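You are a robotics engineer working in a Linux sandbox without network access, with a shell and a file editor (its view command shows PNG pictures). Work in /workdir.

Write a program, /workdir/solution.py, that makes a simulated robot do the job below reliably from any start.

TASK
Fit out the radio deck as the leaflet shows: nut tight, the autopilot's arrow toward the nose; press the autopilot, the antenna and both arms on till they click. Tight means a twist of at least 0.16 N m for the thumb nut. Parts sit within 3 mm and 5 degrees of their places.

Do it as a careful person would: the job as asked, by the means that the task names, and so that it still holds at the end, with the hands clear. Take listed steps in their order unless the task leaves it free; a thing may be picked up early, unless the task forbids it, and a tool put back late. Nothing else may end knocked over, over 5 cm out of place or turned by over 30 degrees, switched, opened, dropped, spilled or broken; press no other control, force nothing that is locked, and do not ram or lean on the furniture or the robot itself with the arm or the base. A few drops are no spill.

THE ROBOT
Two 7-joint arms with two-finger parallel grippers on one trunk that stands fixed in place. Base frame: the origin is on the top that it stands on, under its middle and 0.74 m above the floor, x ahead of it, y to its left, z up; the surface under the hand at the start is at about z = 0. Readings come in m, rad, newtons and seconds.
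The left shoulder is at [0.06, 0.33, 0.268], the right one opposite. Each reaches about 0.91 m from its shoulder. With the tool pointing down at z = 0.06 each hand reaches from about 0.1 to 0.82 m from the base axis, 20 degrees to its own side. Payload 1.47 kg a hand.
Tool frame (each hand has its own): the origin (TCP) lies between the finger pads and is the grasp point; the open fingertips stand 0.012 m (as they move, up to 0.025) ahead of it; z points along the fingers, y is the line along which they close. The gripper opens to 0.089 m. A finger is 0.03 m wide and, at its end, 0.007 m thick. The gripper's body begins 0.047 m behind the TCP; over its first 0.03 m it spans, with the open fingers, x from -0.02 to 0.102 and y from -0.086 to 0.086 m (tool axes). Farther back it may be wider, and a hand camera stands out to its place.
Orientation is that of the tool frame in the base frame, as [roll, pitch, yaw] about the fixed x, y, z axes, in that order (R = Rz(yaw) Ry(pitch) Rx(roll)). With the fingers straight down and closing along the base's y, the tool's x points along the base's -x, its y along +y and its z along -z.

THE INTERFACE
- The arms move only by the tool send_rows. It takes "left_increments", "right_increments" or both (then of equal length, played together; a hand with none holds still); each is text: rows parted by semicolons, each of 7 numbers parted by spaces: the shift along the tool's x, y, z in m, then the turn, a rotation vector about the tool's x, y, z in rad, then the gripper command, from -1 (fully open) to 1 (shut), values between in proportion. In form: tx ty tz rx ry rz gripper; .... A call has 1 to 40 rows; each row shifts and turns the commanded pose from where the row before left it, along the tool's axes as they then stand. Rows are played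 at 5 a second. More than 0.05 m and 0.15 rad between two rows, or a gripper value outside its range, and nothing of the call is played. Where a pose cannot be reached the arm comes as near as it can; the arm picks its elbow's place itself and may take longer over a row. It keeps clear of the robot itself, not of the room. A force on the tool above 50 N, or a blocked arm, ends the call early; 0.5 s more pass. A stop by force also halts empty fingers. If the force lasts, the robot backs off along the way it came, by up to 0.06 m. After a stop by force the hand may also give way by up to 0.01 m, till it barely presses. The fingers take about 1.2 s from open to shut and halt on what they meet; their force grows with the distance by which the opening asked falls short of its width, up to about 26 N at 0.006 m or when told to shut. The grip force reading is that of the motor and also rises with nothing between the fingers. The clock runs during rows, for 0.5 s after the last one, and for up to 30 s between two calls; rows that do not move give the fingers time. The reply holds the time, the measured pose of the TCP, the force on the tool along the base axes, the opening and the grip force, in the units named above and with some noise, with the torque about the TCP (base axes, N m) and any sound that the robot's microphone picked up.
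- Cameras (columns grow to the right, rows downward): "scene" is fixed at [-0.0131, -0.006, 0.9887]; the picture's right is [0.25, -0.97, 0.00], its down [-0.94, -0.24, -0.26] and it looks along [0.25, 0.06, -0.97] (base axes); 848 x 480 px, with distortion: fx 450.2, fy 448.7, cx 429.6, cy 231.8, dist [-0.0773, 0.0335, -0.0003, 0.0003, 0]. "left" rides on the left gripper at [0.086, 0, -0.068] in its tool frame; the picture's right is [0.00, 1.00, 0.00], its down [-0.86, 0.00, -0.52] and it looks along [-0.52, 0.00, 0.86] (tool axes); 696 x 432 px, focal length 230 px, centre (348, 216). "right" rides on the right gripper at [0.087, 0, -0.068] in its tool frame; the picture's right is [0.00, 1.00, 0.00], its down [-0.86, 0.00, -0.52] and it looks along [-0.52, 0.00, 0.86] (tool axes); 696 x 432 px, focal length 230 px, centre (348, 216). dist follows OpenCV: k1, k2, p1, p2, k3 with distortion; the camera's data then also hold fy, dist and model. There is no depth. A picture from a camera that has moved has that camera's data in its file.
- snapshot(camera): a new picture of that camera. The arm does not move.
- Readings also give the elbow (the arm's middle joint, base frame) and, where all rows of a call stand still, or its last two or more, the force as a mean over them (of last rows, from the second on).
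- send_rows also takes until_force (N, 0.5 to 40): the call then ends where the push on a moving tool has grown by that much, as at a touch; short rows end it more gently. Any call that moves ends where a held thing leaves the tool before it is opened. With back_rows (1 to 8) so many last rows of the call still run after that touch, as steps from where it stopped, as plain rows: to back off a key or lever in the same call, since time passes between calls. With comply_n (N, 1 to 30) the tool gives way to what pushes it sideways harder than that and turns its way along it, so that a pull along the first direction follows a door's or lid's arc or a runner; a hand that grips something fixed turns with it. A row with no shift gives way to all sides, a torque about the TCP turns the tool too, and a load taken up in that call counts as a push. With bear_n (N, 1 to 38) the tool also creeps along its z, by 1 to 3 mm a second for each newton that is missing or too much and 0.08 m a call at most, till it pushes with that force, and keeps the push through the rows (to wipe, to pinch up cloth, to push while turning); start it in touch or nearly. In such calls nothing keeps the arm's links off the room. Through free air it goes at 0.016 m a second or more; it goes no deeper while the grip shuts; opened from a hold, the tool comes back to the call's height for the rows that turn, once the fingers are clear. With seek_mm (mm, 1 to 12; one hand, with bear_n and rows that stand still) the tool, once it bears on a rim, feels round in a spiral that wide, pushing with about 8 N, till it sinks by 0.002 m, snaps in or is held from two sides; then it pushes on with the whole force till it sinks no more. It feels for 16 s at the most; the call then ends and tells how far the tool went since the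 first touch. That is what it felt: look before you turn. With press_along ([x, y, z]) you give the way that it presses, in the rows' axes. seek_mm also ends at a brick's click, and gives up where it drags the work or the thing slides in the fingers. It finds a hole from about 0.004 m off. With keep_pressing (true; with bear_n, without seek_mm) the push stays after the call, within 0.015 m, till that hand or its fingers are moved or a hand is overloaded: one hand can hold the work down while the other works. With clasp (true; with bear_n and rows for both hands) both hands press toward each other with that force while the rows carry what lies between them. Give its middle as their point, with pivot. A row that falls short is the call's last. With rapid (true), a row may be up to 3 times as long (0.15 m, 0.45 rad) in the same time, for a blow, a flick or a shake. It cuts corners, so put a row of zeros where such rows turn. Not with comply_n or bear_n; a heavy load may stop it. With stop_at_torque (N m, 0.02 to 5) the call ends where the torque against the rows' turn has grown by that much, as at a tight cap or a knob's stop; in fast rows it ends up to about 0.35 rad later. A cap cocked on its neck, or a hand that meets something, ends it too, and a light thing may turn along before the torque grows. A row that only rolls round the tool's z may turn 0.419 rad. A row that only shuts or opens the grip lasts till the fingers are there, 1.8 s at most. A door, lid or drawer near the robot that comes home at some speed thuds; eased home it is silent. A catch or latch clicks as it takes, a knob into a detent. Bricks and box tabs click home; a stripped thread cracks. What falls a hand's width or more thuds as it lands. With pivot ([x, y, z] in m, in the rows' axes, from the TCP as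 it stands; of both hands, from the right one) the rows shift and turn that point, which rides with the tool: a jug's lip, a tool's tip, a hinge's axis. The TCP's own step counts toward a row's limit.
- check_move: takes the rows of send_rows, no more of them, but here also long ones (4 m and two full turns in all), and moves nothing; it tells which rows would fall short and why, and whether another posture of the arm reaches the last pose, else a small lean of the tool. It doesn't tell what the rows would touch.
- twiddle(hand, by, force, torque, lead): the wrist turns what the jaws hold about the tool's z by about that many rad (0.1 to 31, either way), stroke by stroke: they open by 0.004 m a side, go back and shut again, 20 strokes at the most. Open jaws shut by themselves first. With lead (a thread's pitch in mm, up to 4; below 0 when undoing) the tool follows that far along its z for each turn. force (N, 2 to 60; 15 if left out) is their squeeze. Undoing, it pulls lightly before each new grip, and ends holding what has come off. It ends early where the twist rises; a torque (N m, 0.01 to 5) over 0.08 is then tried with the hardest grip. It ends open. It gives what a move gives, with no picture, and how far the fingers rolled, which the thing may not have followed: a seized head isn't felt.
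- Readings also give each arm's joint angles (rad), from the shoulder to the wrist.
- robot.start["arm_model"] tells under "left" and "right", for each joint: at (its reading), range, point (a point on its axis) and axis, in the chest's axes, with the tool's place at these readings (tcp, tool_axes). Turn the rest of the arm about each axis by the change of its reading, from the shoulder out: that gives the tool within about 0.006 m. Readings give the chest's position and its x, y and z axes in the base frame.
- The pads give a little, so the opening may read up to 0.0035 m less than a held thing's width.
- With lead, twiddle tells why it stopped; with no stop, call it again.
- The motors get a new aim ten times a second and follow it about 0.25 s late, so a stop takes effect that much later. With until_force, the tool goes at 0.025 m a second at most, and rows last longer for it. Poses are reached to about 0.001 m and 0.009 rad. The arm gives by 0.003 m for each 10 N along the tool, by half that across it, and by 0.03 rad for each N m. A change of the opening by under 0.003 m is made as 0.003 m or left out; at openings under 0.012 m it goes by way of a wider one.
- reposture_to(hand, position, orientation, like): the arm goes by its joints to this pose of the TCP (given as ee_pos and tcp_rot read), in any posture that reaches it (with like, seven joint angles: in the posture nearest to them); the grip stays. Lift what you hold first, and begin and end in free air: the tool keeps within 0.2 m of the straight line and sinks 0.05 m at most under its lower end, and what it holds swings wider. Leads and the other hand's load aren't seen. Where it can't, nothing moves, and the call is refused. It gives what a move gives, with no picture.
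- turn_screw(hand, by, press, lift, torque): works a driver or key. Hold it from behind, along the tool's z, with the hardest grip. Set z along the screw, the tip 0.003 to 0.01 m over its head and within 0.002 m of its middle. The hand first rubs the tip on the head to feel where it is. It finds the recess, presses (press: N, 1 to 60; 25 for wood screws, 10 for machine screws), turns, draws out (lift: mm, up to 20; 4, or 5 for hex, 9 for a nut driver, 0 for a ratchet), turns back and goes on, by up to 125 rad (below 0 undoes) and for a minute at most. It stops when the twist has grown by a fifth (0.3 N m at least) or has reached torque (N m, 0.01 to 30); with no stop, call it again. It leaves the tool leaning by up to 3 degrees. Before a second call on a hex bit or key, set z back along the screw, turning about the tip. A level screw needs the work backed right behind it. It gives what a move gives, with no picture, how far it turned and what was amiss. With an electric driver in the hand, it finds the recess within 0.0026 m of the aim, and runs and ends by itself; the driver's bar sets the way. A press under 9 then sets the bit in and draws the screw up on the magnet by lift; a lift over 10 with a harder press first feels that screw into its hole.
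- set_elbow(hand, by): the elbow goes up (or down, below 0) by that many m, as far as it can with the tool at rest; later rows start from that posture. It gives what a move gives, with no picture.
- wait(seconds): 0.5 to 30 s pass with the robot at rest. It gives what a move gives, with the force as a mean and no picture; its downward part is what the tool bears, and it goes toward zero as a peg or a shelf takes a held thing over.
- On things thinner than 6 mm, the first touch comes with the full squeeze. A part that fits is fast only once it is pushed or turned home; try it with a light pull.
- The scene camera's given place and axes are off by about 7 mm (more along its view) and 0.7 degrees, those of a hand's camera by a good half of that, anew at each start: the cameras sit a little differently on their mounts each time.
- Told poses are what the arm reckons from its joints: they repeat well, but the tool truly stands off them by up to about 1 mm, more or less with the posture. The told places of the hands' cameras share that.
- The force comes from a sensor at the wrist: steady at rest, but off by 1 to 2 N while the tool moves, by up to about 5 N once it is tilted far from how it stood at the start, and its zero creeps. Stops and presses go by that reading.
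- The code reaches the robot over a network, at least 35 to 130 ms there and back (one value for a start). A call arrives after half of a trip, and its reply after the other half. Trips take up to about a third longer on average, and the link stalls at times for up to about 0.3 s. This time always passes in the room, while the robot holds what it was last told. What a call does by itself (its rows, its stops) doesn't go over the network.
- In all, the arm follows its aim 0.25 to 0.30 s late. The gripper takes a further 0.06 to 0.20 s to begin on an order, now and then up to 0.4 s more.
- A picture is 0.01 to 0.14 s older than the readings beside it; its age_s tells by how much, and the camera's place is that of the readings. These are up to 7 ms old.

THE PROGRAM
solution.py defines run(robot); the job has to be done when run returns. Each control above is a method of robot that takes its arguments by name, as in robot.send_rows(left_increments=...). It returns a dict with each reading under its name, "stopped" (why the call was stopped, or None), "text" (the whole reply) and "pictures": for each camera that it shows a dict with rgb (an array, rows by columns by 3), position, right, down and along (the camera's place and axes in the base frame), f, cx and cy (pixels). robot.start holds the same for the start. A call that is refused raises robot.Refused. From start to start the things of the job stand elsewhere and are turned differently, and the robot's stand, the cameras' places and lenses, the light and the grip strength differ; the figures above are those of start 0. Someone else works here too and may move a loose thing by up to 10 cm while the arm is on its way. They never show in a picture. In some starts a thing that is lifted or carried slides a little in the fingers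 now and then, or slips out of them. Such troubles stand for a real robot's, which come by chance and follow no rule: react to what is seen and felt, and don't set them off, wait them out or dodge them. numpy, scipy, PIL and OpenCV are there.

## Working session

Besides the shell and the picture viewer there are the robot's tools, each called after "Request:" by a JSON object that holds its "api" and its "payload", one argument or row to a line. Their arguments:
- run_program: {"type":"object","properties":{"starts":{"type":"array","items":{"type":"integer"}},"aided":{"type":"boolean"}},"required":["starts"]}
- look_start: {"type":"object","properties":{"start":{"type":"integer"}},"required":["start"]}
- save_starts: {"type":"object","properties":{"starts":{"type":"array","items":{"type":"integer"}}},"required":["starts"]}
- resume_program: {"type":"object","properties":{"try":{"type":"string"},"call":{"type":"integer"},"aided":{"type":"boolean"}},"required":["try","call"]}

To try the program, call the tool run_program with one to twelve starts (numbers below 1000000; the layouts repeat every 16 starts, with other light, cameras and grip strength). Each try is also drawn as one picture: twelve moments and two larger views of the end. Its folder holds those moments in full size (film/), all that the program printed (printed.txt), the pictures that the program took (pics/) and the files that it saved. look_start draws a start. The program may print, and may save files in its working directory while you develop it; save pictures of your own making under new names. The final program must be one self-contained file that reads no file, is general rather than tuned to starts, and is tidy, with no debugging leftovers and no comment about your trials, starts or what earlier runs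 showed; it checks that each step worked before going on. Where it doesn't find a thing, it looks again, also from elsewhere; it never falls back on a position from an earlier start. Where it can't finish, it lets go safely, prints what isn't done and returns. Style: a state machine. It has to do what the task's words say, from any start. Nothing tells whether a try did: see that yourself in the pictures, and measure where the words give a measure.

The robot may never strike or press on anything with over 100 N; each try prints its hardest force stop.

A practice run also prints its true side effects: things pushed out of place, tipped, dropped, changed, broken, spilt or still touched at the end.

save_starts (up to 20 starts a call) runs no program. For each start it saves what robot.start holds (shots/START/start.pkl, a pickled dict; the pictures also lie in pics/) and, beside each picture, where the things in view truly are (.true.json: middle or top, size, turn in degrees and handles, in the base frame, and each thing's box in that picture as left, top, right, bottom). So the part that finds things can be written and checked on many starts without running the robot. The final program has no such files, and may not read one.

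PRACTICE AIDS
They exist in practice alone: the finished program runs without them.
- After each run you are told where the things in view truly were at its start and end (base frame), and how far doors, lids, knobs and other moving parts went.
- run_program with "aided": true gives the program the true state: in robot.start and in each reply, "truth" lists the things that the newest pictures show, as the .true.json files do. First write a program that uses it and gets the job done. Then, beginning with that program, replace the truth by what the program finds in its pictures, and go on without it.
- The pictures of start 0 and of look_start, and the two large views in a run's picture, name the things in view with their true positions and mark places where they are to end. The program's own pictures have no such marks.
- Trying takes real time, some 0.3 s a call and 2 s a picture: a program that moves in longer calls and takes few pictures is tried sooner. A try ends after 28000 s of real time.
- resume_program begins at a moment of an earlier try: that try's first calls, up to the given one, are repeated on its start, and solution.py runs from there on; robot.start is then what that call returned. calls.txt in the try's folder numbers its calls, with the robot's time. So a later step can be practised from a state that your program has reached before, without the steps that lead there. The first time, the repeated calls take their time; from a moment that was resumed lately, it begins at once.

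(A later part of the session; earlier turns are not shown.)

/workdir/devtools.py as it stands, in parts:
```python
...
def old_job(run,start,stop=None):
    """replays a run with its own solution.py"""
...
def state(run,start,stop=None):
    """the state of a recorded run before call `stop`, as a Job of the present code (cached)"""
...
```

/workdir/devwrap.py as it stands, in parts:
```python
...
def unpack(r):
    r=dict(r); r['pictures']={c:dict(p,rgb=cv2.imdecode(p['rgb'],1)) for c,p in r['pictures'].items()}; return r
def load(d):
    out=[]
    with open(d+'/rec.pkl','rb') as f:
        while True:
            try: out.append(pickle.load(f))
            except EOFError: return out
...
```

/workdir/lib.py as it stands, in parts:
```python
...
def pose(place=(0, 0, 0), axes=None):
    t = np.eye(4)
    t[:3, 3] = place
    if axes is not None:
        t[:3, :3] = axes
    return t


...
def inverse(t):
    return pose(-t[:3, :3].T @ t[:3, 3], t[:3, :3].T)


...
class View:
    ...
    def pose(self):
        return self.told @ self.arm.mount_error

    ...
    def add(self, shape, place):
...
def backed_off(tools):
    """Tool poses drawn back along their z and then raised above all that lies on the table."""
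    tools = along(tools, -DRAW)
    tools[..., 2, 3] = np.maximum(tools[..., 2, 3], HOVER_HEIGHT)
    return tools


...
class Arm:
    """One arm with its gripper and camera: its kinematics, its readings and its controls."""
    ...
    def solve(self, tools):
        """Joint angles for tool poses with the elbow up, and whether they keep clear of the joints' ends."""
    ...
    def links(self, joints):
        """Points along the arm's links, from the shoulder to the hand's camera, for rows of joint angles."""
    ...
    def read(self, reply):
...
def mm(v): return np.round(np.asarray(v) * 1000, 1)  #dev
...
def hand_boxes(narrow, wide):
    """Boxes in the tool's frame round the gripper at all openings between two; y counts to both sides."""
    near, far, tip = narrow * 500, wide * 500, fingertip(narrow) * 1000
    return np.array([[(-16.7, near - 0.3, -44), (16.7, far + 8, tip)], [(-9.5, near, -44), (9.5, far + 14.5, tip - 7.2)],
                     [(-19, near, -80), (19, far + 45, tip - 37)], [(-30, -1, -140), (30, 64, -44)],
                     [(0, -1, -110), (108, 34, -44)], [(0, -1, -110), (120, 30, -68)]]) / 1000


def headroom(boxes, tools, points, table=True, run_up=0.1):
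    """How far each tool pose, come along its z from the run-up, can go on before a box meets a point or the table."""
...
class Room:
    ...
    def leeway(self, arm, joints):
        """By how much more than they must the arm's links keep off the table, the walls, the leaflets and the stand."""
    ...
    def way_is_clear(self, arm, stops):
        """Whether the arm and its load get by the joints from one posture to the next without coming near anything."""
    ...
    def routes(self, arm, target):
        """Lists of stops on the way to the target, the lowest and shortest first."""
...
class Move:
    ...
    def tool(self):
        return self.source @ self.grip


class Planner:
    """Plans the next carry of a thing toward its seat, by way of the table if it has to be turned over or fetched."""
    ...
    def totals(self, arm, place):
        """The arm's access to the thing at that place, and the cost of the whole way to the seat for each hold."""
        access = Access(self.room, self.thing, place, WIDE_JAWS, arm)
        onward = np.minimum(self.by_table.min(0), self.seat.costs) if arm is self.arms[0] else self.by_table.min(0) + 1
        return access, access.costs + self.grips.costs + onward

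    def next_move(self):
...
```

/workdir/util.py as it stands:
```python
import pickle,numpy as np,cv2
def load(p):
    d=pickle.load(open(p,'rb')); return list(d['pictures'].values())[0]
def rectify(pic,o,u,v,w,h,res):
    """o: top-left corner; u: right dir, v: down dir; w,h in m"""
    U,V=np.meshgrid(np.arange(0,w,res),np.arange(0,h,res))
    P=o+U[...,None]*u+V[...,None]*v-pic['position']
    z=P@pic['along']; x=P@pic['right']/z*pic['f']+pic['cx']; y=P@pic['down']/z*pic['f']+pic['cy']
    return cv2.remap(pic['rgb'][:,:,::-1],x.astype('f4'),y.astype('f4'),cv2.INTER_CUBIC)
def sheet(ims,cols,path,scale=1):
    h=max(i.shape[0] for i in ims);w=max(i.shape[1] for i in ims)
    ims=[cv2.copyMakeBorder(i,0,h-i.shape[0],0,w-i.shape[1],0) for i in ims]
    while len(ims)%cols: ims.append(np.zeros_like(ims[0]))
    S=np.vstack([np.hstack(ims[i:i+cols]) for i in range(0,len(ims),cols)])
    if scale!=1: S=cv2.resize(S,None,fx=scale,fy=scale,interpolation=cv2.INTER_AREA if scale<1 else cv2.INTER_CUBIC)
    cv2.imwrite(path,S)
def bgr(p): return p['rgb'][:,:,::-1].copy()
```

```bash
cd /workdir && cat > /tmp/a.py <<'E'
from devtools import *
for st in (9,15):
    j=state(19,st); print(st,j.step.name, mm(j.thing.pose[:3]), len(j.room.clutter))
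    p=Planner(j.room,j.arms,j.thing,j.step)
    for arm in j.arms:
        acc,tot=p.totals(arm,j.thing.pose); print(arm.name,np.isfinite(acc.costs).any(1).sum(),np.isfinite(acc.costs+p.grips.costs).any(1).sum(),tot.min())
    print([(t.kind.name,mm(t.middle)) for t in j.room.loose if t.pose is not None and np.linalg.norm(t.middle-j.thing.middle)<0.12])
    c=j.room.clutter; print(mm(c[np.linalg.norm(c-j.thing.middle,axis=1)<0.08])[:5])
E
./py /tmp/a.py > /tmp/o1 2>&1 & W=200 ./lg 19 11 "STEP thumb" 60; wait; cat /tmp/o1
```

```text
==== STEP thumb nut
move right 7.8 [0.28 0.15 0.  ] tip [-1.6  0.   8.7] z [-0.2588  0.     -0.9659] 0.0253 0.006 0.006 [0. 0. 0.]
  #99 rp l t=167.2 p=[0.0994, 0.7204, 0.3298] f=[-0.2, -0.1, -0.1] w=0.0185
  #100 rp r t=170.1 p=[0.3493, 0.3048, 0.1596] f=[-0.4, 0.4, -0.8] w=0.0889
  #102 rp r t=173.2 p=[0.3495, 0.3046, 0.16] f=[0.2, 0.3, -0.6] w=0.0889
  #104 rp r t=176.3 p=[0.3495, 0.3042, 0.1597] f=[-0.1, -0.2, -0.4] w=0.0889
calibrated right [-3.2096  1.3049  2.4786 -0.9569  1.5039 -2.9545 -1.0649 -0.3725 -0.1689] [[365 532 501]
 [394 536 516]]
  #106 rp REFUSED it found no way there; nothing moved
  #107 rp REFUSED it found no way there; nothing moved
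  #108 rp r t=178.1 p=[0.3495, 0.3044, 0.175] f=[0.2, 0.2, 0.0] w=0.0889
  #109 rp REFUSED it found no way there; nothing moved
  #110 rp r t=180.6 p=[0.3303, 0.2983, 0.1756] f=[0.2, -0.2, -0.7] w=0.0889
  #111 rp REFUSED it found no way there; nothing moved
TROUBLE the hand does not get over it
move right 7.9 [0.28 0.15 0.  ] tip [-1.6  0.   8.7] z [-0.2588  0.     -0.9659] 0.0253 0.006 0.006 [0. 0. 0.]
  #112 rp REFUSED it found no way there; nothing moved
  #113 rp r t=183.2 p=[0.2588, 0.2992, 0.1908] f=[0.1, -0.4, -1.0] w=0.0889
  #114 rp REFUSED it found no way there; nothing moved
  #115 rp r t=184.8 p=[0.3307, 0.2984, 0.1911] f=[0.2, 0.4, -0.3] w=0.0889
  #116 rp r t=186.2 p=[0.2588, 0.2995, 0.1909] f=[0.3, -0.1, -0.9] w=0.0889
  #117 rp REFUSED it found no way there; nothing moved
  #118 rp r t=187.2 p=[0.2587, 0.2995, 0.2139] f=[-0.4, 0.2, -0.7] w=0.0889
  #119 rp REFUSED it found no way there; nothing moved
TROUBLE the hand does not get over it
move right 7.9 [0.28 0.15 0.  ] tip [-1.6  0.   8.7] z [-0.2588  0.     -0.9659] 0.0253 0.006 0.006 [0. 0. 0.]
  #120 rp REFUSED it found no way there; nothing moved
  #121 rp REFUSED it found no way there; nothing moved
  #122 rp r t=189.5 p=[0.2589, 0.2997, 0.2286] f=[0.1, 0.2, -0.5] w=0.0889
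  #123 rp REFUSED it found no way there; nothing moved
  #124 rp r t=191.1 p=[0.3299, 0.2916, 0.2289] f=[0.1, -0.2, -0.5] w=0.0889
  #125 rp REFUSED it found no way there; nothing moved
TROUBLE the hand does not get over it
move left 8.0 [0.28 0.15 0.  ] tip [ 2.5  0.  10.2] z [ 0.5    0.    -0.866] 0.0253 0.006 0.006 [0. 0. 0.]
  #126 rp r t=194.8 p=[0.2995, -0.3303, 0.3998] f=[0.0, 0.2, -0.1] w=0.0889
  #127 rp l t=197.6 p=[0.1998, 0.2807, 0.1198] f=[-0.4, 0.0, -0.3] w=0.0185
  #128 sr l t=198.8 p=[0.1999, 0.2807, 0.1198] f=[-0.5, -0.1, -0.2] w=0.0376
hover [-0.  0. -0.] [-0.  0. -2.] sup 1.00 agr 0.61 px 863 share 1.00 sd [0.5 0.3 0.4]
  #130 sr l n=7 {'until_force': 6} t=202.4 p=[0.1932, 0.2829, 0.0575] f=[-0.3, 0.0, -0.2] w=0.0376
hover [ 1.2  0.3 -0. ] [ 0.  0. -0.] sup 0.20 agr -0.98 px 1219 share 1.00 sd [1.5 1.1 0.4]
TROUBLE the part is not where it was
  #132 sr l t=204.6 p=[0.2126, 0.2718, 0.1203] f=[-1.2, 0.3, -0.7] w=0.0376
  #133 sr l t=206.4 p=[0.2124, 0.2719, 0.1201] f=[-0.7, 0.4, -0.4] w=0.0889
  #134 rp REFUSED it found no way there; nothing moved
  #135 rp l t=208.2 p=[0.193, 0.2841, 0.1744] f=[0.0, 0.1, -0.4] w=0.0889
  #136 rp REFUSED it found no way there; nothing moved
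  #137 rp l t=210.0 p=[0.2125, 0.2716, 0.175] f=[-0.6, 0.0, -0.2] w=0.0889
  #138 rp l t=211.7 p=[0.1932, 0.2839, 0.1748] f=[-0.4, 0.4, -0.4] w=0.0889
  #139 rp REFUSED it found no way there; nothing moved
  #140 rp l t=213.4 p=[0.3303, 0.2835, 0.1741] f=[-0.6, 0.3, -0.3] w=0.0889
  #141 rp REFUSED it found no way there; nothing moved
  #142 rp REFUSED it found no way there; nothing moved
  #143 rp l t=214.9 p=[0.2517, 0.2899, 0.1885] f=[-0.3, 0.2, -0.1] w=0.0889
  #144 rp REFUSED it found no way there; nothing moved
  #145 rp l t=216.5 p=[0.3306, 0.2835, 0.1888] f=[-0.4, -0.1, -0.4] w=0.0889
  #146 rp l t=218.0 p=[0.2517, 0.2896, 0.189] f=[-0.7, 0.2, -0.2] w=0.0889
  #147 rp REFUSED it found no way there; nothing moved
  #148 rp l t=219.2 p=[0.3304, 0.2901, 0.1892] f=[-0.1, 0.3, -0.1] w=0.0889
  #149 rp REFUSED it found no way there; nothing moved
  #150 rp REFUSED it found no way there; nothing moved
9 front servo arm [[ -999.7   -23.8     0.    570.9]
 [  -23.8   999.7     0.   -116.6]
 [   -0.      0.  -1000.     10. ]] 12620
left 0 0 inf
right 0 0 inf
[('servo arm', array([ 570.9, -116.6,    5. ]))]
[[ 495. -140.    0.]
 [ 495. -140.   10.]
 [ 495. -135.    0.]
 [ 495. -135.   10.]]
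15 rear servo arm [[-324.4 -945.9    0.   297.6]
 [ 945.9 -324.4    0.    74. ]
 [  -0.     0.  1000.     0.3]] 13601
left 40 0 inf
right 48 0 inf
[('peg strip', array([257.1,  62.4,   6.6])), ('clamp bar', array([353.5,  88.5,  45.3])), ('servo', array([362.5, 117.1,  31.1])), ('servo', array([362.4,  61. ,  31.3])), ('servo arm', array([372.6, 117.1,  51.9])), ('servo arm', array([297.6,  74. ,   5.3])), ('thumb nut', array([353.4,  89. ,  61.7]))]
[]
```

```bash
cd /workdir && cat > dev/refusals.py <<'E'
from devtools import *
for a in sys.argv[1:]:
    c=devwrap.load('runs/'+a); seen=set()
    class R: start=devwrap.unpack(c[0][2])
    arms={h:Arm(R,h) for h in('left','right')}
    for n,(name,k,r) in enumerate(c):
        if isinstance(r,dict) and 'left_ee_pos' in r:
            for x in arms.values(): x.read(r)
        if isinstance(r,str):
            key=tuple(np.round(k['position'],2))+tuple(np.round(k['like'],1))
            if key in seen: continue
            seen.add(key); arm=arms[k['hand']]; T=Rotation.from_euler('xyz',k['orientation']).as_matrix()
            print(a[4:],n,k['hand'][0],mm(k['position']).round(0),'z',T[:,2].round(2),'x',T[:,0].round(2),'q',np.round(k['like'],2),'from',arm.joints.round(2),'' if 'no way there' in r else r[:90])
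E
./py dev/refusals.py 019_start11 019_start14 019_start18 019_start19 | sed 's/  */ /g; s/\[ /[/g; s/\. / /g' | awk '{c[$1]++} c[$1]<=12'; grep "^servo arm at\|^peg" runs/019_start9/log.txt | cut -c1-160
```

```text
start11 106 r [188 292 120.] z [-0.25 0.06 -0.97] x [0.94 -0.23 -0.26] q [1.28 0.68 0 1.41 0.3 1.09 1.38] from [1.12 0.96 0.04 0.8 -0.04 1.38 -1.73] 
start11 107 r [269 298 175.] z [-0.14 0.04 -0.99] x [0.22 0.97 0.01] q [1.2 0.75 0 1.12 0.15 1.29 -0.19] from [1.12 0.96 0.04 0.8 -0.04 1.38 -1.73] 
start11 112 r [188 300 120.] z [-0.25 -0.07 -0.97] x [0.93 0.27 -0.26] q [1.29 0.84 0 1.11 0.23 1.34 0.94] from [1.13 0.9 -0.03 0.86 0.17 1.41 -0.26] 
start11 117 r [188 300 191.] z [-0.25 -0.07 -0.97] x [0.93 0.27 -0.26] q [1.29 0.81 0 0.95 0.22 1.52 0.97] from [1.2 0.83 -0 0.93 0.18 1.47 0.36] 
start11 120 r [184 284 120.] z [-0.19 0.18 -0.97] x [0.7 -0.66 -0.26] q [1.31 0.55 0 1.65 0.31 0.84 1.87] from [1.2 0.85 0 0.83 0.18 1.54 0.37] 
start11 121 r [221 292 229.] z [-0.21 0.09 -0.97] x [0.98 0.05 -0.2 ] q [1.24 0.6 0 1.22 0.24 1.31 1.13] from [1.2 0.85 0 0.83 0.18 1.54 0.37] 
start11 134 l [173 296 160.] z [0 -0 -1.] x [-0.45 -0.89 0 ] q [0.29 -1.61 0 3.12 -0 1.63 -1.75] from [0.4 -0.45 0.03 2.79 -0.04 1.32 -0.08] 
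start11 139 l [173 296 175.] z [0 -0 -1.] x [-0.45 -0.89 0 ] q [0.29 -1.58 0 3.07 -0 1.65 -1.75] from [0.38 -1 -0.01 2.9 -0.03 1.5 -0.9 ] 
start11 142 l [173 296 160.] z [-0 -0 -1.] x [0.96 -0.29 0 ] q [0.29 -1.61 0 3.12 -0 1.63 -0 ] from [0.23 -0.4 -0.01 2.56 -0.07 1.24 -1.02] 
start11 147 l [173 296 189.] z [-0 -0 -1.] x [0.96 -0.29 0 ] q [0.29 -1.55 0 3.03 -0 1.66 -0 ] from [0.25 -0.9 0 2.83 -0.04 1.34 -0.52] 
start11 150 l [173 296 160.] z [0 -0 -1.] x [0.12 0.99 -0 ] q [0.29 -1.61 0 3.12 -0 1.63 1.74] from [0.18 -0.54 -0 2.63 -0.05 1.18 -0.57] 
start11 155 l [173 296 204.] z [0 -0 -1.] x [0.12 0.99 -0 ] q [0.29 -1.52 0 2.98 -0 1.68 1.74] from [0.2 -0.99 0.01 2.83 -0.01 1.36 0.56] 
start19 139 r [176 234 120.] z [-0 0 -1.] x [0.97 0.24 -0 ] q [1.37 0.46 0 1.74 0 0.94 1.13] from [0.98 0.45 0.06 1.63 -0.03 1.05 -1.73] 
start19 144 r [176 234 175.] z [-0 0 -1.] x [0.97 0.24 -0 ] q [1.37 0.4 0 1.67 0 1.07 1.13] from [1.2 0.39 0 1.69 -0 1.06 -0.3 ] 
start19 147 r [176 234 120.] z [-0 0 -1.] x [-0.97 -0.24 0 ] q [1.37 0.46 0 1.74 0 0.94 -2.01] from [1.11 0.48 -0.01 1.55 0.01 1.11 -0.41] 
start19 148 r [253 220 190.] z [-0 0 -1.] x [-0.77 0.64 0 ] q [1.23 0.41 0 1.62 0 1.12 -1.21] from [1.11 0.48 -0.01 1.55 0.01 1.11 -0.41] 
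start19 153 r [173 231 120.] z [-0 0 -1.] x [-0.24 0.97 0 ] q [1.37 0.45 0 1.76 0 0.93 -0.44] from [1.09 0.52 0.04 1.45 -0.02 1.18 -1.32] 
start19 154 r [251 225 205.] z [-0 -0 -1.] x [-0.53 0.85 0 ] q [1.24 0.41 0 1.56 0 1.17 -0.89] from [1.09 0.52 0.04 1.45 -0.02 1.18 -1.32] 
start19 159 r [173 231 120.] z [-0 0 -1.] x [0.24 -0.97 -0 ] q [1.37 0.45 0 1.76 0 0.93 2.7 ] from [1.12 0.53 -0 1.39 0 1.23 -1.01] 
start19 164 r [173 231 220.] z [-0 0 -1.] x [0.24 -0.97 -0 ] q [1.37 0.35 0 1.61 0 1.18 2.7 ] from [1.23 0.41 0.01 1.52 -0 1.21 0.84] 
peg strip at [0.1958 0.2394 0.0002] up 1.00 score 5369 agree 0.50 support 0.79 px 15372 share 0.80
peg strip at [-0.0029  0.6428 -0.    ] up 1.00 score 398 agree 0.48 support 0.36 px 3829 share 0.90
servo arm at [ 0.5709 -0.1166  0.01  ] up -1.00 score 141 agree 0.60 support 0.76 px 355 share 1.00
servo arm at [ 0.6261 -0.1279  0.014 ] up 1.00 score 103 agree 0.54 support 0.60 px 414 share 1.00
servo arm at [0.1629 0.1972 0.014 ] up 1.00 score 240 agree 0.55 support 0.76 px 661 share 0.99
servo arm at [0.0678 0.6077 0.014 ] up 1.00 score 53 agree 0.45 support 0.41 px 456 share 1.00
servo arm at [0.0422 0.5981 0.006 ] up -0.00 score 60 agree 0.47 support 0.39 px 521 share 1.00
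servo arm at [ 0.6261 -0.1279  0.014 ] up 1.00 score 103 agree 0.54 support 0.60 px 414 share 1.00
servo arm at [0.1629 0.1972 0.014 ] up 1.00 score 240 agree 0.55 support 0.76 px 661 share 0.99
servo arm at [0.0678 0.6077 0.014 ] up 1.00 score 53 agree 0.45 support 0.41 px 456 share 1.00
servo arm at [0.0422 0.5981 0.006 ] up -0.00 score 60 agree 0.47 support 0.39 px 521 share 1.00
servo arm at [0.2311 0.2816 0.0144] up 1.00 score 607 agree 0.61 support 0.88 px 1214 share 1.00
```

```bash
cd /workdir && cat > dev/postures.py <<'E'
from devtools import *
rows=[];Q=[]
for d in sorted(glob.glob('runs/01[5-9]_start*')+glob.glob('runs/02*_start*')):
    c=devwrap.load(d)
    class R: start=devwrap.unpack(c[0][2])
    arms={h:Arm(R,h) for h in('left','right')}
    for n,(name,k,r) in enumerate(c):
        if isinstance(r,dict) and 'left_ee_pos' in r:
            for x in arms.values(): x.read(r)
        if name=='snapshot' or n==0: continue
        h=k.get('hand') or ('left' if 'left_increments' in k else 'right'); arm=arms[h]; other=arms['left' if h=='right' else 'right']
        ok=not isinstance(r,str); q=arm.joints if ok else np.array(k['like'])
        A,B=arm.links(q[None])[0],np.vstack([other.links(other.joints[None])[0],[other.shoulder*(1,1,s) for s in(.2,.4,.6,.8)]]); D=np.linalg.norm(A[:,None]-B,axis=2); i,j=np.unravel_index(D.argmin(),D.shape)
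        if h=='right' and D.min()<0.2: rows.append((round(D.min(),3),ok,d[6:8]+d[14:],n,i,j,tuple((mm(A[i]-other.shoulder)//10).astype(int).tolist()),tuple(other.joints[:2].round(1).tolist()),(r['stopped'] or '')[:60] if ok else ''))
        if h=='left' and ok: Q.append(q)
Q=np.array(Q); print(Q.min(0),Q.max(0),np.sort(Q[:,3])[-12:],np.sort(Q[:,1])[:12])
last=None
for r in sorted(rows):
    key=(r[1],r[2],r[6])
    if key!=last: print(*r)
    last=key
E
./py dev/postures.py | head -60
```

```text
Traceback (most recent call last):
  File "/workdir/dev/postures.py", line 4, in <module>
    c=devwrap.load(d)
  File "/workdir/devwrap.py", line 10, in load
    with open(d+'/rec.pkl','rb') as f:
         ~~~~^^^^^^^^^^^^^^^^^^^
FileNotFoundError: [Errno 2] No such file or directory: 'runs/016_start0/rec.pkl'
```

```bash
cd /workdir && sed -i "s#glob.glob('runs/01\[5-9\]_start\*')#glob.glob('runs/01[589]_start*')#" dev/postures.py && ./py dev/postures.py | head -50
```

```text
[-1.593 -1.463 -0.932  1.07  -1.74   0.098 -3.063] [2.161 0.827 0.665 3.131 1.325 1.97  2.918] [3.126 3.126 3.126 3.126 3.126 3.126 3.128 3.128 3.128 3.129 3.131 3.131] [-1.463 -1.375 -1.311 -1.29  -1.26  -1.1   -1.096 -1.094 -1.094 -1.094 -1.094 -1.093]
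0.099 False 151 30 13 2 (8, -6, 11) (-1.4, -0.3) 
0.101 False 1817 30 13 2 (9, -6, 11) (-1.4, -0.3) 
0.102 False 1919 153 16 20 (9, -4, -6) (-1.4, -0.3) 
0.122 False 1919 147 16 20 (4, -12, -6) (-1.4, -0.3) 
0.129 False 1919 164 13 3 (11, -10, 22) (-1.4, -0.3) 
0.134 False 1919 144 13 3 (11, -10, 17) (-1.4, -0.3) 
0.134 False 1919 159 13 2 (11, -10, 12) (-1.4, -0.3) 
0.154 False 1919 148 16 0 (13, -7, 1) (-1.4, -0.3) 
0.163 False 1919 154 16 0 (15, -5, 2) (-1.4, -0.3) 
0.164 False 1911 112 15 0 (16, -2, -2) (-1.4, -0.3) 
0.166 False 1911 117 15 1 (16, -2, 5) (-1.4, -0.3) 
0.166 False 1911 120 15 0 (15, -8, -2) (-1.4, -0.3) 
0.169 True 1910 143 13 2 (13, -13, 12) (-1.4, -0.3) 
0.17 False 1911 106 15 0 (16, -5, -2) (-1.4, -0.3) 
0.17 True 1910 150 13 2 (13, -13, 11) (-1.4, -0.3) 
0.176 True 1910 146 13 1 (13, -13, 6) (-1.4, -0.3) 
0.179 True 1910 148 13 1 (13, -13, 4) (-1.4, -0.3) 
0.184 False 151 42 12 3 (16, -12, 22) (-1.4, -0.3) 
0.186 False 151 39 12 3 (16, -12, 17) (-1.4, -0.3) 
0.187 False 151 31 12 2 (16, -12, 15) (-1.4, -0.3) 
0.188 True 1910 155 16 0 (9, -17, -2) (-1.4, -0.3) 
0.189 False 1817 31 12 2 (16, -12, 15) (-1.4, -0.3) 
0.195 True 1917 137 12 2 (17, -10, 9) (-1.4, -0.3) 
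0.196 True 151 176 12 1 (17, -10, 9) (-1.4, -0.3) 
0.196 True 151 184 12 1 (17, -10, 8) (-1.4, -0.3) 
0.196 True 1917 138 12 2 (17, -10, 9) (-1.4, -0.3) 
0.197 True 151 179 12 1 (17, -10, 4) (-1.4, -0.3) 
0.197 True 1910 157 13 3 (8, -24, 16) (-1.4, -0.3) 
0.197 True 1917 140 12 1 (17, -10, 4) (-1.4, -0.3) 
0.198 False 1911 121 15 1 (19, -6, 9) (-1.4, -0.3) 
0.198 True 1910 153 13 3 (8, -24, 16) (-1.4, -0.3) 
0.2 True 188 135 13 2 (18, -11, 11) (-1.4, -0.3) 
0.2 True 1917 142 12 1 (17, -10, 2) (-1.4, -0.3) 
```

```bash
cd /workdir && W=220 ./lg 19 14 "STEP antenna" 75 | grep -v "^  #.* sr \|^hover"; W=220 ./lg 19 19 "STEP antenna" 75 | grep -v "^  #.* rp "| tail -42 | head -30
```

```text
==== STEP antenna
move left 10.1 [ 0.1793 -0.1274  0.0042] tip [-3.   0.  43.9] z [-1.  0. -0.] 0.042 0.0025 0.006 [0. 0. 0.]
  #203 rp l t=482.7 p=[0.4366, 0.1936, 0.1204] f=[-0.3, 0.2, 0.3] w=0.0
  #211 rp l t=495.8 p=[0.2057, -0.1056, 0.1231] f=[-0.5, 0.1, -0.4] w=0.042
  loose [0.6 0.5 0.9] [ 0.  -0.4 -0.1] sup 0.93 agr 0.25 px 4940 share 1.00 sd [0.4 0.1 0.5] sd turn 0.7 
in hand [0.5 0.5 1. ] [ 0.  -0.  -0.1] sup 0.95
set down height -0.1
move left 2.8 final tip [-3.5  0.  46.4] z [-0.7071  0.     -0.7071] 0.042 0.006 0.003 [0. 0. 0.]
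TROUBLE the hand does not get over it
move left 2.9 final tip [ 0.1  0.  44.1] z [-0.5    0.    -0.866] 0.042 0.006 0.003 [0. 0. 0.]
TROUBLE the hand does not get over it
move left 3.5 final tip [-1.3  0.  45.1] z [-0.2588  0.     -0.9659] 0.042 0.006 0.003 [0. 0. 0.]
TROUBLE the hand does not get over it
move left 5.8 final tip [-3.5  0.  46.4] z [-0.7071  0.     -0.7071] 0.042 0.006 0.003 [0. 0. 0.]
TROUBLE the hand does not get over it
move left 5.9 final tip [ 0.1  0.  44.1] z [-0.5    0.    -0.866] 0.042 0.006 0.003 [0. 0. 0.]
TROUBLE the hand does not get over it
move left 6.5 final tip [-1.3  0.  45.1] z [-0.2588  0.     -0.9659] 0.042 0.006 0.003 [0. 0. 0.]
TROUBLE the hand does not get over it
move left 8.7 [ 0.1546 -0.1208  0.0042] tip [-2.9  0.  49.1] z [-0.9659  0.     -0.2588] 0.042 0.006 0.006 [0. 0. 0.]
  #223 rp l t=518.8 p=[0.2068, -0.1046, 0.2098] f=[-0.9, 0.3, 0.2] w=0.0535
  #224 rp l t=520.0 p=[0.21, -0.1012, 0.1199] f=[-0.4, 0.3, -0.6] w=0.0535
  #232 rp l t=532.0 p=[0.1964, -0.136, 0.1257] f=[-0.7, 0.1, -0.5] w=0.0413
  loose [-0.5  0.2  0.8] [-0.   0.6  0.1] sup 0.97 agr 0.41 px 4664 share 1.00 sd [0.3 0.1 0.4] sd turn 0.7 
in hand [0.1 0.2 0.2] [-0.   0.   0.1] sup 0.97
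set down height -0.2
move left 2.7 final tip [ 0.1  0.  44.1] z [-0.5    0.    -0.866] 0.042 0.006 0.003 [0. 0. 0.]
  #238 rp l t=546.1 p=[0.2342, -0.1495, 0.1199] f=[-0.4, 0.6, 0.5] w=0.054
  other [ -5.5 -23.5   0.1] [-158.3   15.9  -57.1] sup 0.78 agr 0.38 px 2947 share 1.00 sd [1.  0.4 0.3]
move left 2.7 final tip [ 0.1  0.  44.1] z [-0.5    0.    -0.866] 0.042 0.006 0.003 [0. 0. 0.]
  #244 rp l t=554.0 p=[0.2296, -0.1487, 0.1207] f=[-0.2, 0.4, 0.3] w=0.054
  other [-9.5 -7.1 17.3] [-167.9   49.5  -31.4] sup 0.76 agr 0.36 px 3000 share 1.00 sd [0.9 1.8 0.3]
move left 4.2 final tip [ 3.5  0.  46.4] z [ 0.7071  0.     -0.7071] 0.042 0.006 0.003 [0. 0. 0.]
  #250 rp l t=565.3 p=[0.2377, -0.1424, 0.1196] f=[-0.2, 0.5, 0.6] w=0.054
  other [  9.8   4.3 -17.1] [ -5.3 -19.8  -9.4] sup 1.00 agr 0.50 px 1458 share 1.00 sd [0.2 0.2 0.4]
  #288 sr l t=610.8 p=[0.2389, -0.0603, 0.1204] f=[-0.9, 0.0, 0.0] w=0.054
move left 2.7 final tip [ 0.1  0.  44.1] z [-0.5    0.    -0.866] 0.042 0.006 0.003 [0. 0. 0.]
  #290 sr l t=613.1 p=[0.2252, -0.0385, 0.1207] f=[-0.2, 0.2, 0.2] w=0.054
hover [ 0.4 -4.5 -0.1] [0.  0.  2.5] sup 0.73 agr 0.47 px 2910 share 1.00 sd [1.4 1.  0.4]
  other [-12.3 -18.7   0.1] [-113.2  113.9  -58.3] sup 0.86 agr 0.48 px 2853 share 1.00 sd [0.7 1.4 0.4]
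move left 2.7 final tip [ 0.1  0.  44.1] z [-0.5    0.    -0.866] 0.042 0.006 0.003 [0. 0. 0.]
  #293 sr l t=616.2 p=[0.2404, -0.0302, 0.1202] f=[-0.8, 0.3, 0.4] w=0.054
hover [ 0.5  1.5 -0.1] [ 0.   0.  -2.4] sup 0.69 agr 0.37 px 2755 share 1.00 sd [1.4 1.6 0.4]
  other [15.6 14.7 -0. ] [ 112.5 -114.3   58.2] sup 0.91 agr 0.39 px 2711 share 1.00 sd [1.3 0.6 0.3]
move left 2.7 final tip [-0.1  0.  44.1] z [ 0.5    0.    -0.866] 0.042 0.006 0.003 [0. 0. 0.]
  #296 sr l t=619.2 p=[0.2274, -0.0428, 0.1204] f=[-0.4, 0.1, 0.5] w=0.0535
hover [-2.7 -0.3 -0. ] [0.  0.  2.3] sup 0.92 agr 0.46 px 2733 share 1.00 sd [1.4 1.  0.4]
  #298 sr l n=6 {'until_force': 6} t=622.6 p=[0.2239, -0.0363, 0.0641] f=[-0.9, -0.2, 0.6] w=0.054
hover [-0.1  4.8 -0.1] [ 0.   0.  -2.8] sup 0.81 agr 0.41 px 3536 share 1.00 sd [1.8 1.1 0.3]
  other [-16.7  -6.6  17.2] [14.8 14.3 21. ] sup 0.88 agr 0.42 px 3416 share 1.00 sd [0.9 1.8 0.3]
  #300 sr l t=624.9 p=[0.2399, -0.0603, 0.1203] f=[-0.9, -0.1, 0.1] w=0.054
move left 2.7 final tip [ 0.1  0.  44.1] z [-0.5    0.    -0.866] 0.042 0.006 0.003 [0. 0. 0.]
  #302 sr l t=628.1 p=[0.2238, -0.0382, 0.1192] f=[-0.5, 0.3, 0.4] w=0.054
hover [ 1.9 -3.3 -0. ] [0.  0.  0.3] sup 0.86 agr 0.46 px 2932 share 1.00 sd [1.4 0.9 0.3]
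  #304 sr l n=6 {'until_force': 6} t=631.5 p=[0.2227, -0.0359, 0.0637] f=[-0.5, -0.1, 0.1] w=0.054
hover [-0.7  4.2  0. ] [-0. -0. -2.] sup 0.85 agr 0.43 px 3584 share 1.00 sd [1.8 1.  0.3]
  #306 sr l n=4 {'until_force': 6} t=634.1 p=[0.2084, -0.0136, 0.0367] f=[-0.4, 0.2, 0.6] w=0.0535
  #307 sr l t=635.9 p=[0.2085, -0.0137, 0.0368] f=[-0.5, 0.1, 0.9] w=0.0413
  #308 sr l t=637.9 p=[0.2086, -0.0132, 0.121] f=[-0.6, 0.0, 0.1] w=0.0413
deck [-0.6 -0.4  0.1] [ 0. -0.  0.] sup 0.98 agr 0.48 px 10525 share 0.34 sd [0.1 0.2 0.4]
  loose [ 1.7 -0.1 -4.3] [ 0.1 -4.6  0. ] sup 0.89 agr 0.48 px 6760 share 1.00 sd [1.4 0.5 0.3] sd turn 2.8 
in hand [-0.1  0.3 -0.5] [ 0.  -0.1  0. ] sup 0.68
  #311 sr l n=2 {'until_force': 6} t=642.6 p=[0.351, 0.2867, 0.1239] f=[-0.2, 0.1, 0.4] w=0.0413
deck [-0.5 -0.3 -0.1] [ 0. -0.  0.] sup 0.95 agr 0.44 px 13250 share 0.34 sd [0.1 0.2 0.3]
  loose [ 3.5 -0.3 -0.3] [ 0.  13.4  0.5] sup 0.94 agr 0.51 px 6124 share 1.00 sd [1.1 0.4 0.4] sd turn 2.1 first 0.52
```

```bash
cd /workdir && cat > /tmp/a.py <<'E'
from devtools import *
j=state(19,14,217); arm=j.left; room=j.room
m=Planner(room,j.arms,j.thing,j.step).next_move(); T=backed_off(m.tool); print(mm(arm.tool[:3,3]),arm.tool[:3,2],arm.joints,mm(T[:3,3]),T[:3,2],arm.solve(T),room.leeway(arm,arm.solve(T)[0]),room.leeway(arm,arm.joints[None]))
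for route in room.routes(arm,T):
    q,good=arm.solve(route); stops=[arm.joints,*q]
    joints=np.vstack([np.linspace(a,b,20) for a,b in zip(stops,stops[1:])]); print(good,room.leeway(arm,joints).min().round(3),room.way_is_clear(arm,stops))
E
cat > /tmp/b.py <<'E'
from devtools import *
j,m=old_job(19,19,314); p=j.planner; mv=j.move; print(j.arm.load.kind.name,p.left_to_do,mv.arm.in_hand)
grip=inverse(mv.arm.in_hand)
for rest in j.thing.kind.rests:
    tools=rest@j.thing.kind.symmetries@grip; k=np.argsort(tools[:,2,2])[:3]; print(tools[k,2,2],tools[k,2,1],headroom(hand_boxes(mv.width,mv.width),tools[k],[]))
E
./py /tmp/a.py > /tmp/o1 2>&1 & ./py /tmp/b.py; wait; cat /tmp/o1
```

```text
antenna [ 3.7919  2.4737 14.8431] [[-0.9572 -0.0072  0.2893 -0.0119]
 [-0.0058  1.      0.0058 -0.0001]
 [-0.2893  0.0039 -0.9572  0.0619]
 [ 0.      0.      0.      1.    ]]
[-0.2893 -0.2805 -0.2784] [-0.0058 -0.2644  0.2533] [-0.2374 -0.2605 -0.2637]
[-0.6058 -0.5975 -0.5956] [-0.0033 -0.2456  0.2393] [-0.0465 -0.0559 -0.0567]
[0.9572 0.9572 0.9572] [-0.0058 -0.0058 -0.0058] [-1.0601 -1.0601 -1.0601]
[ 202.9 -107.6   49.9] [ 0.2698  0.2236 -0.9366] [ 1.337  0.372  0.044  2.105 -0.428  0.89  -0.756] [235.1 -80.5 120. ] [-0.318  -0.2668 -0.9098] (array([[ 1.0106,  0.0653,  0.    ,  2.3423,  0.6273,  0.7761, -1.8969]]), array([ True])) [0.1419] [0.0406]
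[ True] 0.041 False
[ True  True] 0.041 False
[ True  True  True  True] 0.033 False
[ True  True] 0.041 False
[ True  True  True  True] 0.033 False
[ True  True] 0.041 False
[ True  True  True  True] 0.031 False
[ True  True] 0.041 False
[ True  True  True  True] 0.031 False
[ True  True] 0.041 False
[ True  True  True  True] 0.03 False
[ True  True] 0.041 False
[ True  True  True  True] 0.03 False
[ True  True] 0.041 False
[ True  True  True  True] 0.028 False
[ True  True] 0.041 False
[ True  True  True  True] 0.028 False
[ True  True] 0.041 False
[ True  True  True  True] 0.025 False
[ True  True] 0.041 False
[ True  True  True  True] 0.025 False
```

```bash
cd /workdir; ls; wc -l src/*.py
```

```text
__pycache__
bak
build.py
cache
dev
devtools.py
devwrap.py
lg
lib.py
old
pics
py
runs
shots
solution.py
src
start0
util.py
view
   10 src/a_head.py
  193 src/b_geom.py
  182 src/c_things.py
  120 src/d_view.py
  121 src/e_edges.py
  188 src/f_arm.py
  153 src/g_find.py
  161 src/h_room.py
  196 src/i_plan.py
  151 src/j_eyes.py
  382 src/k_job.py
 1857 total
```

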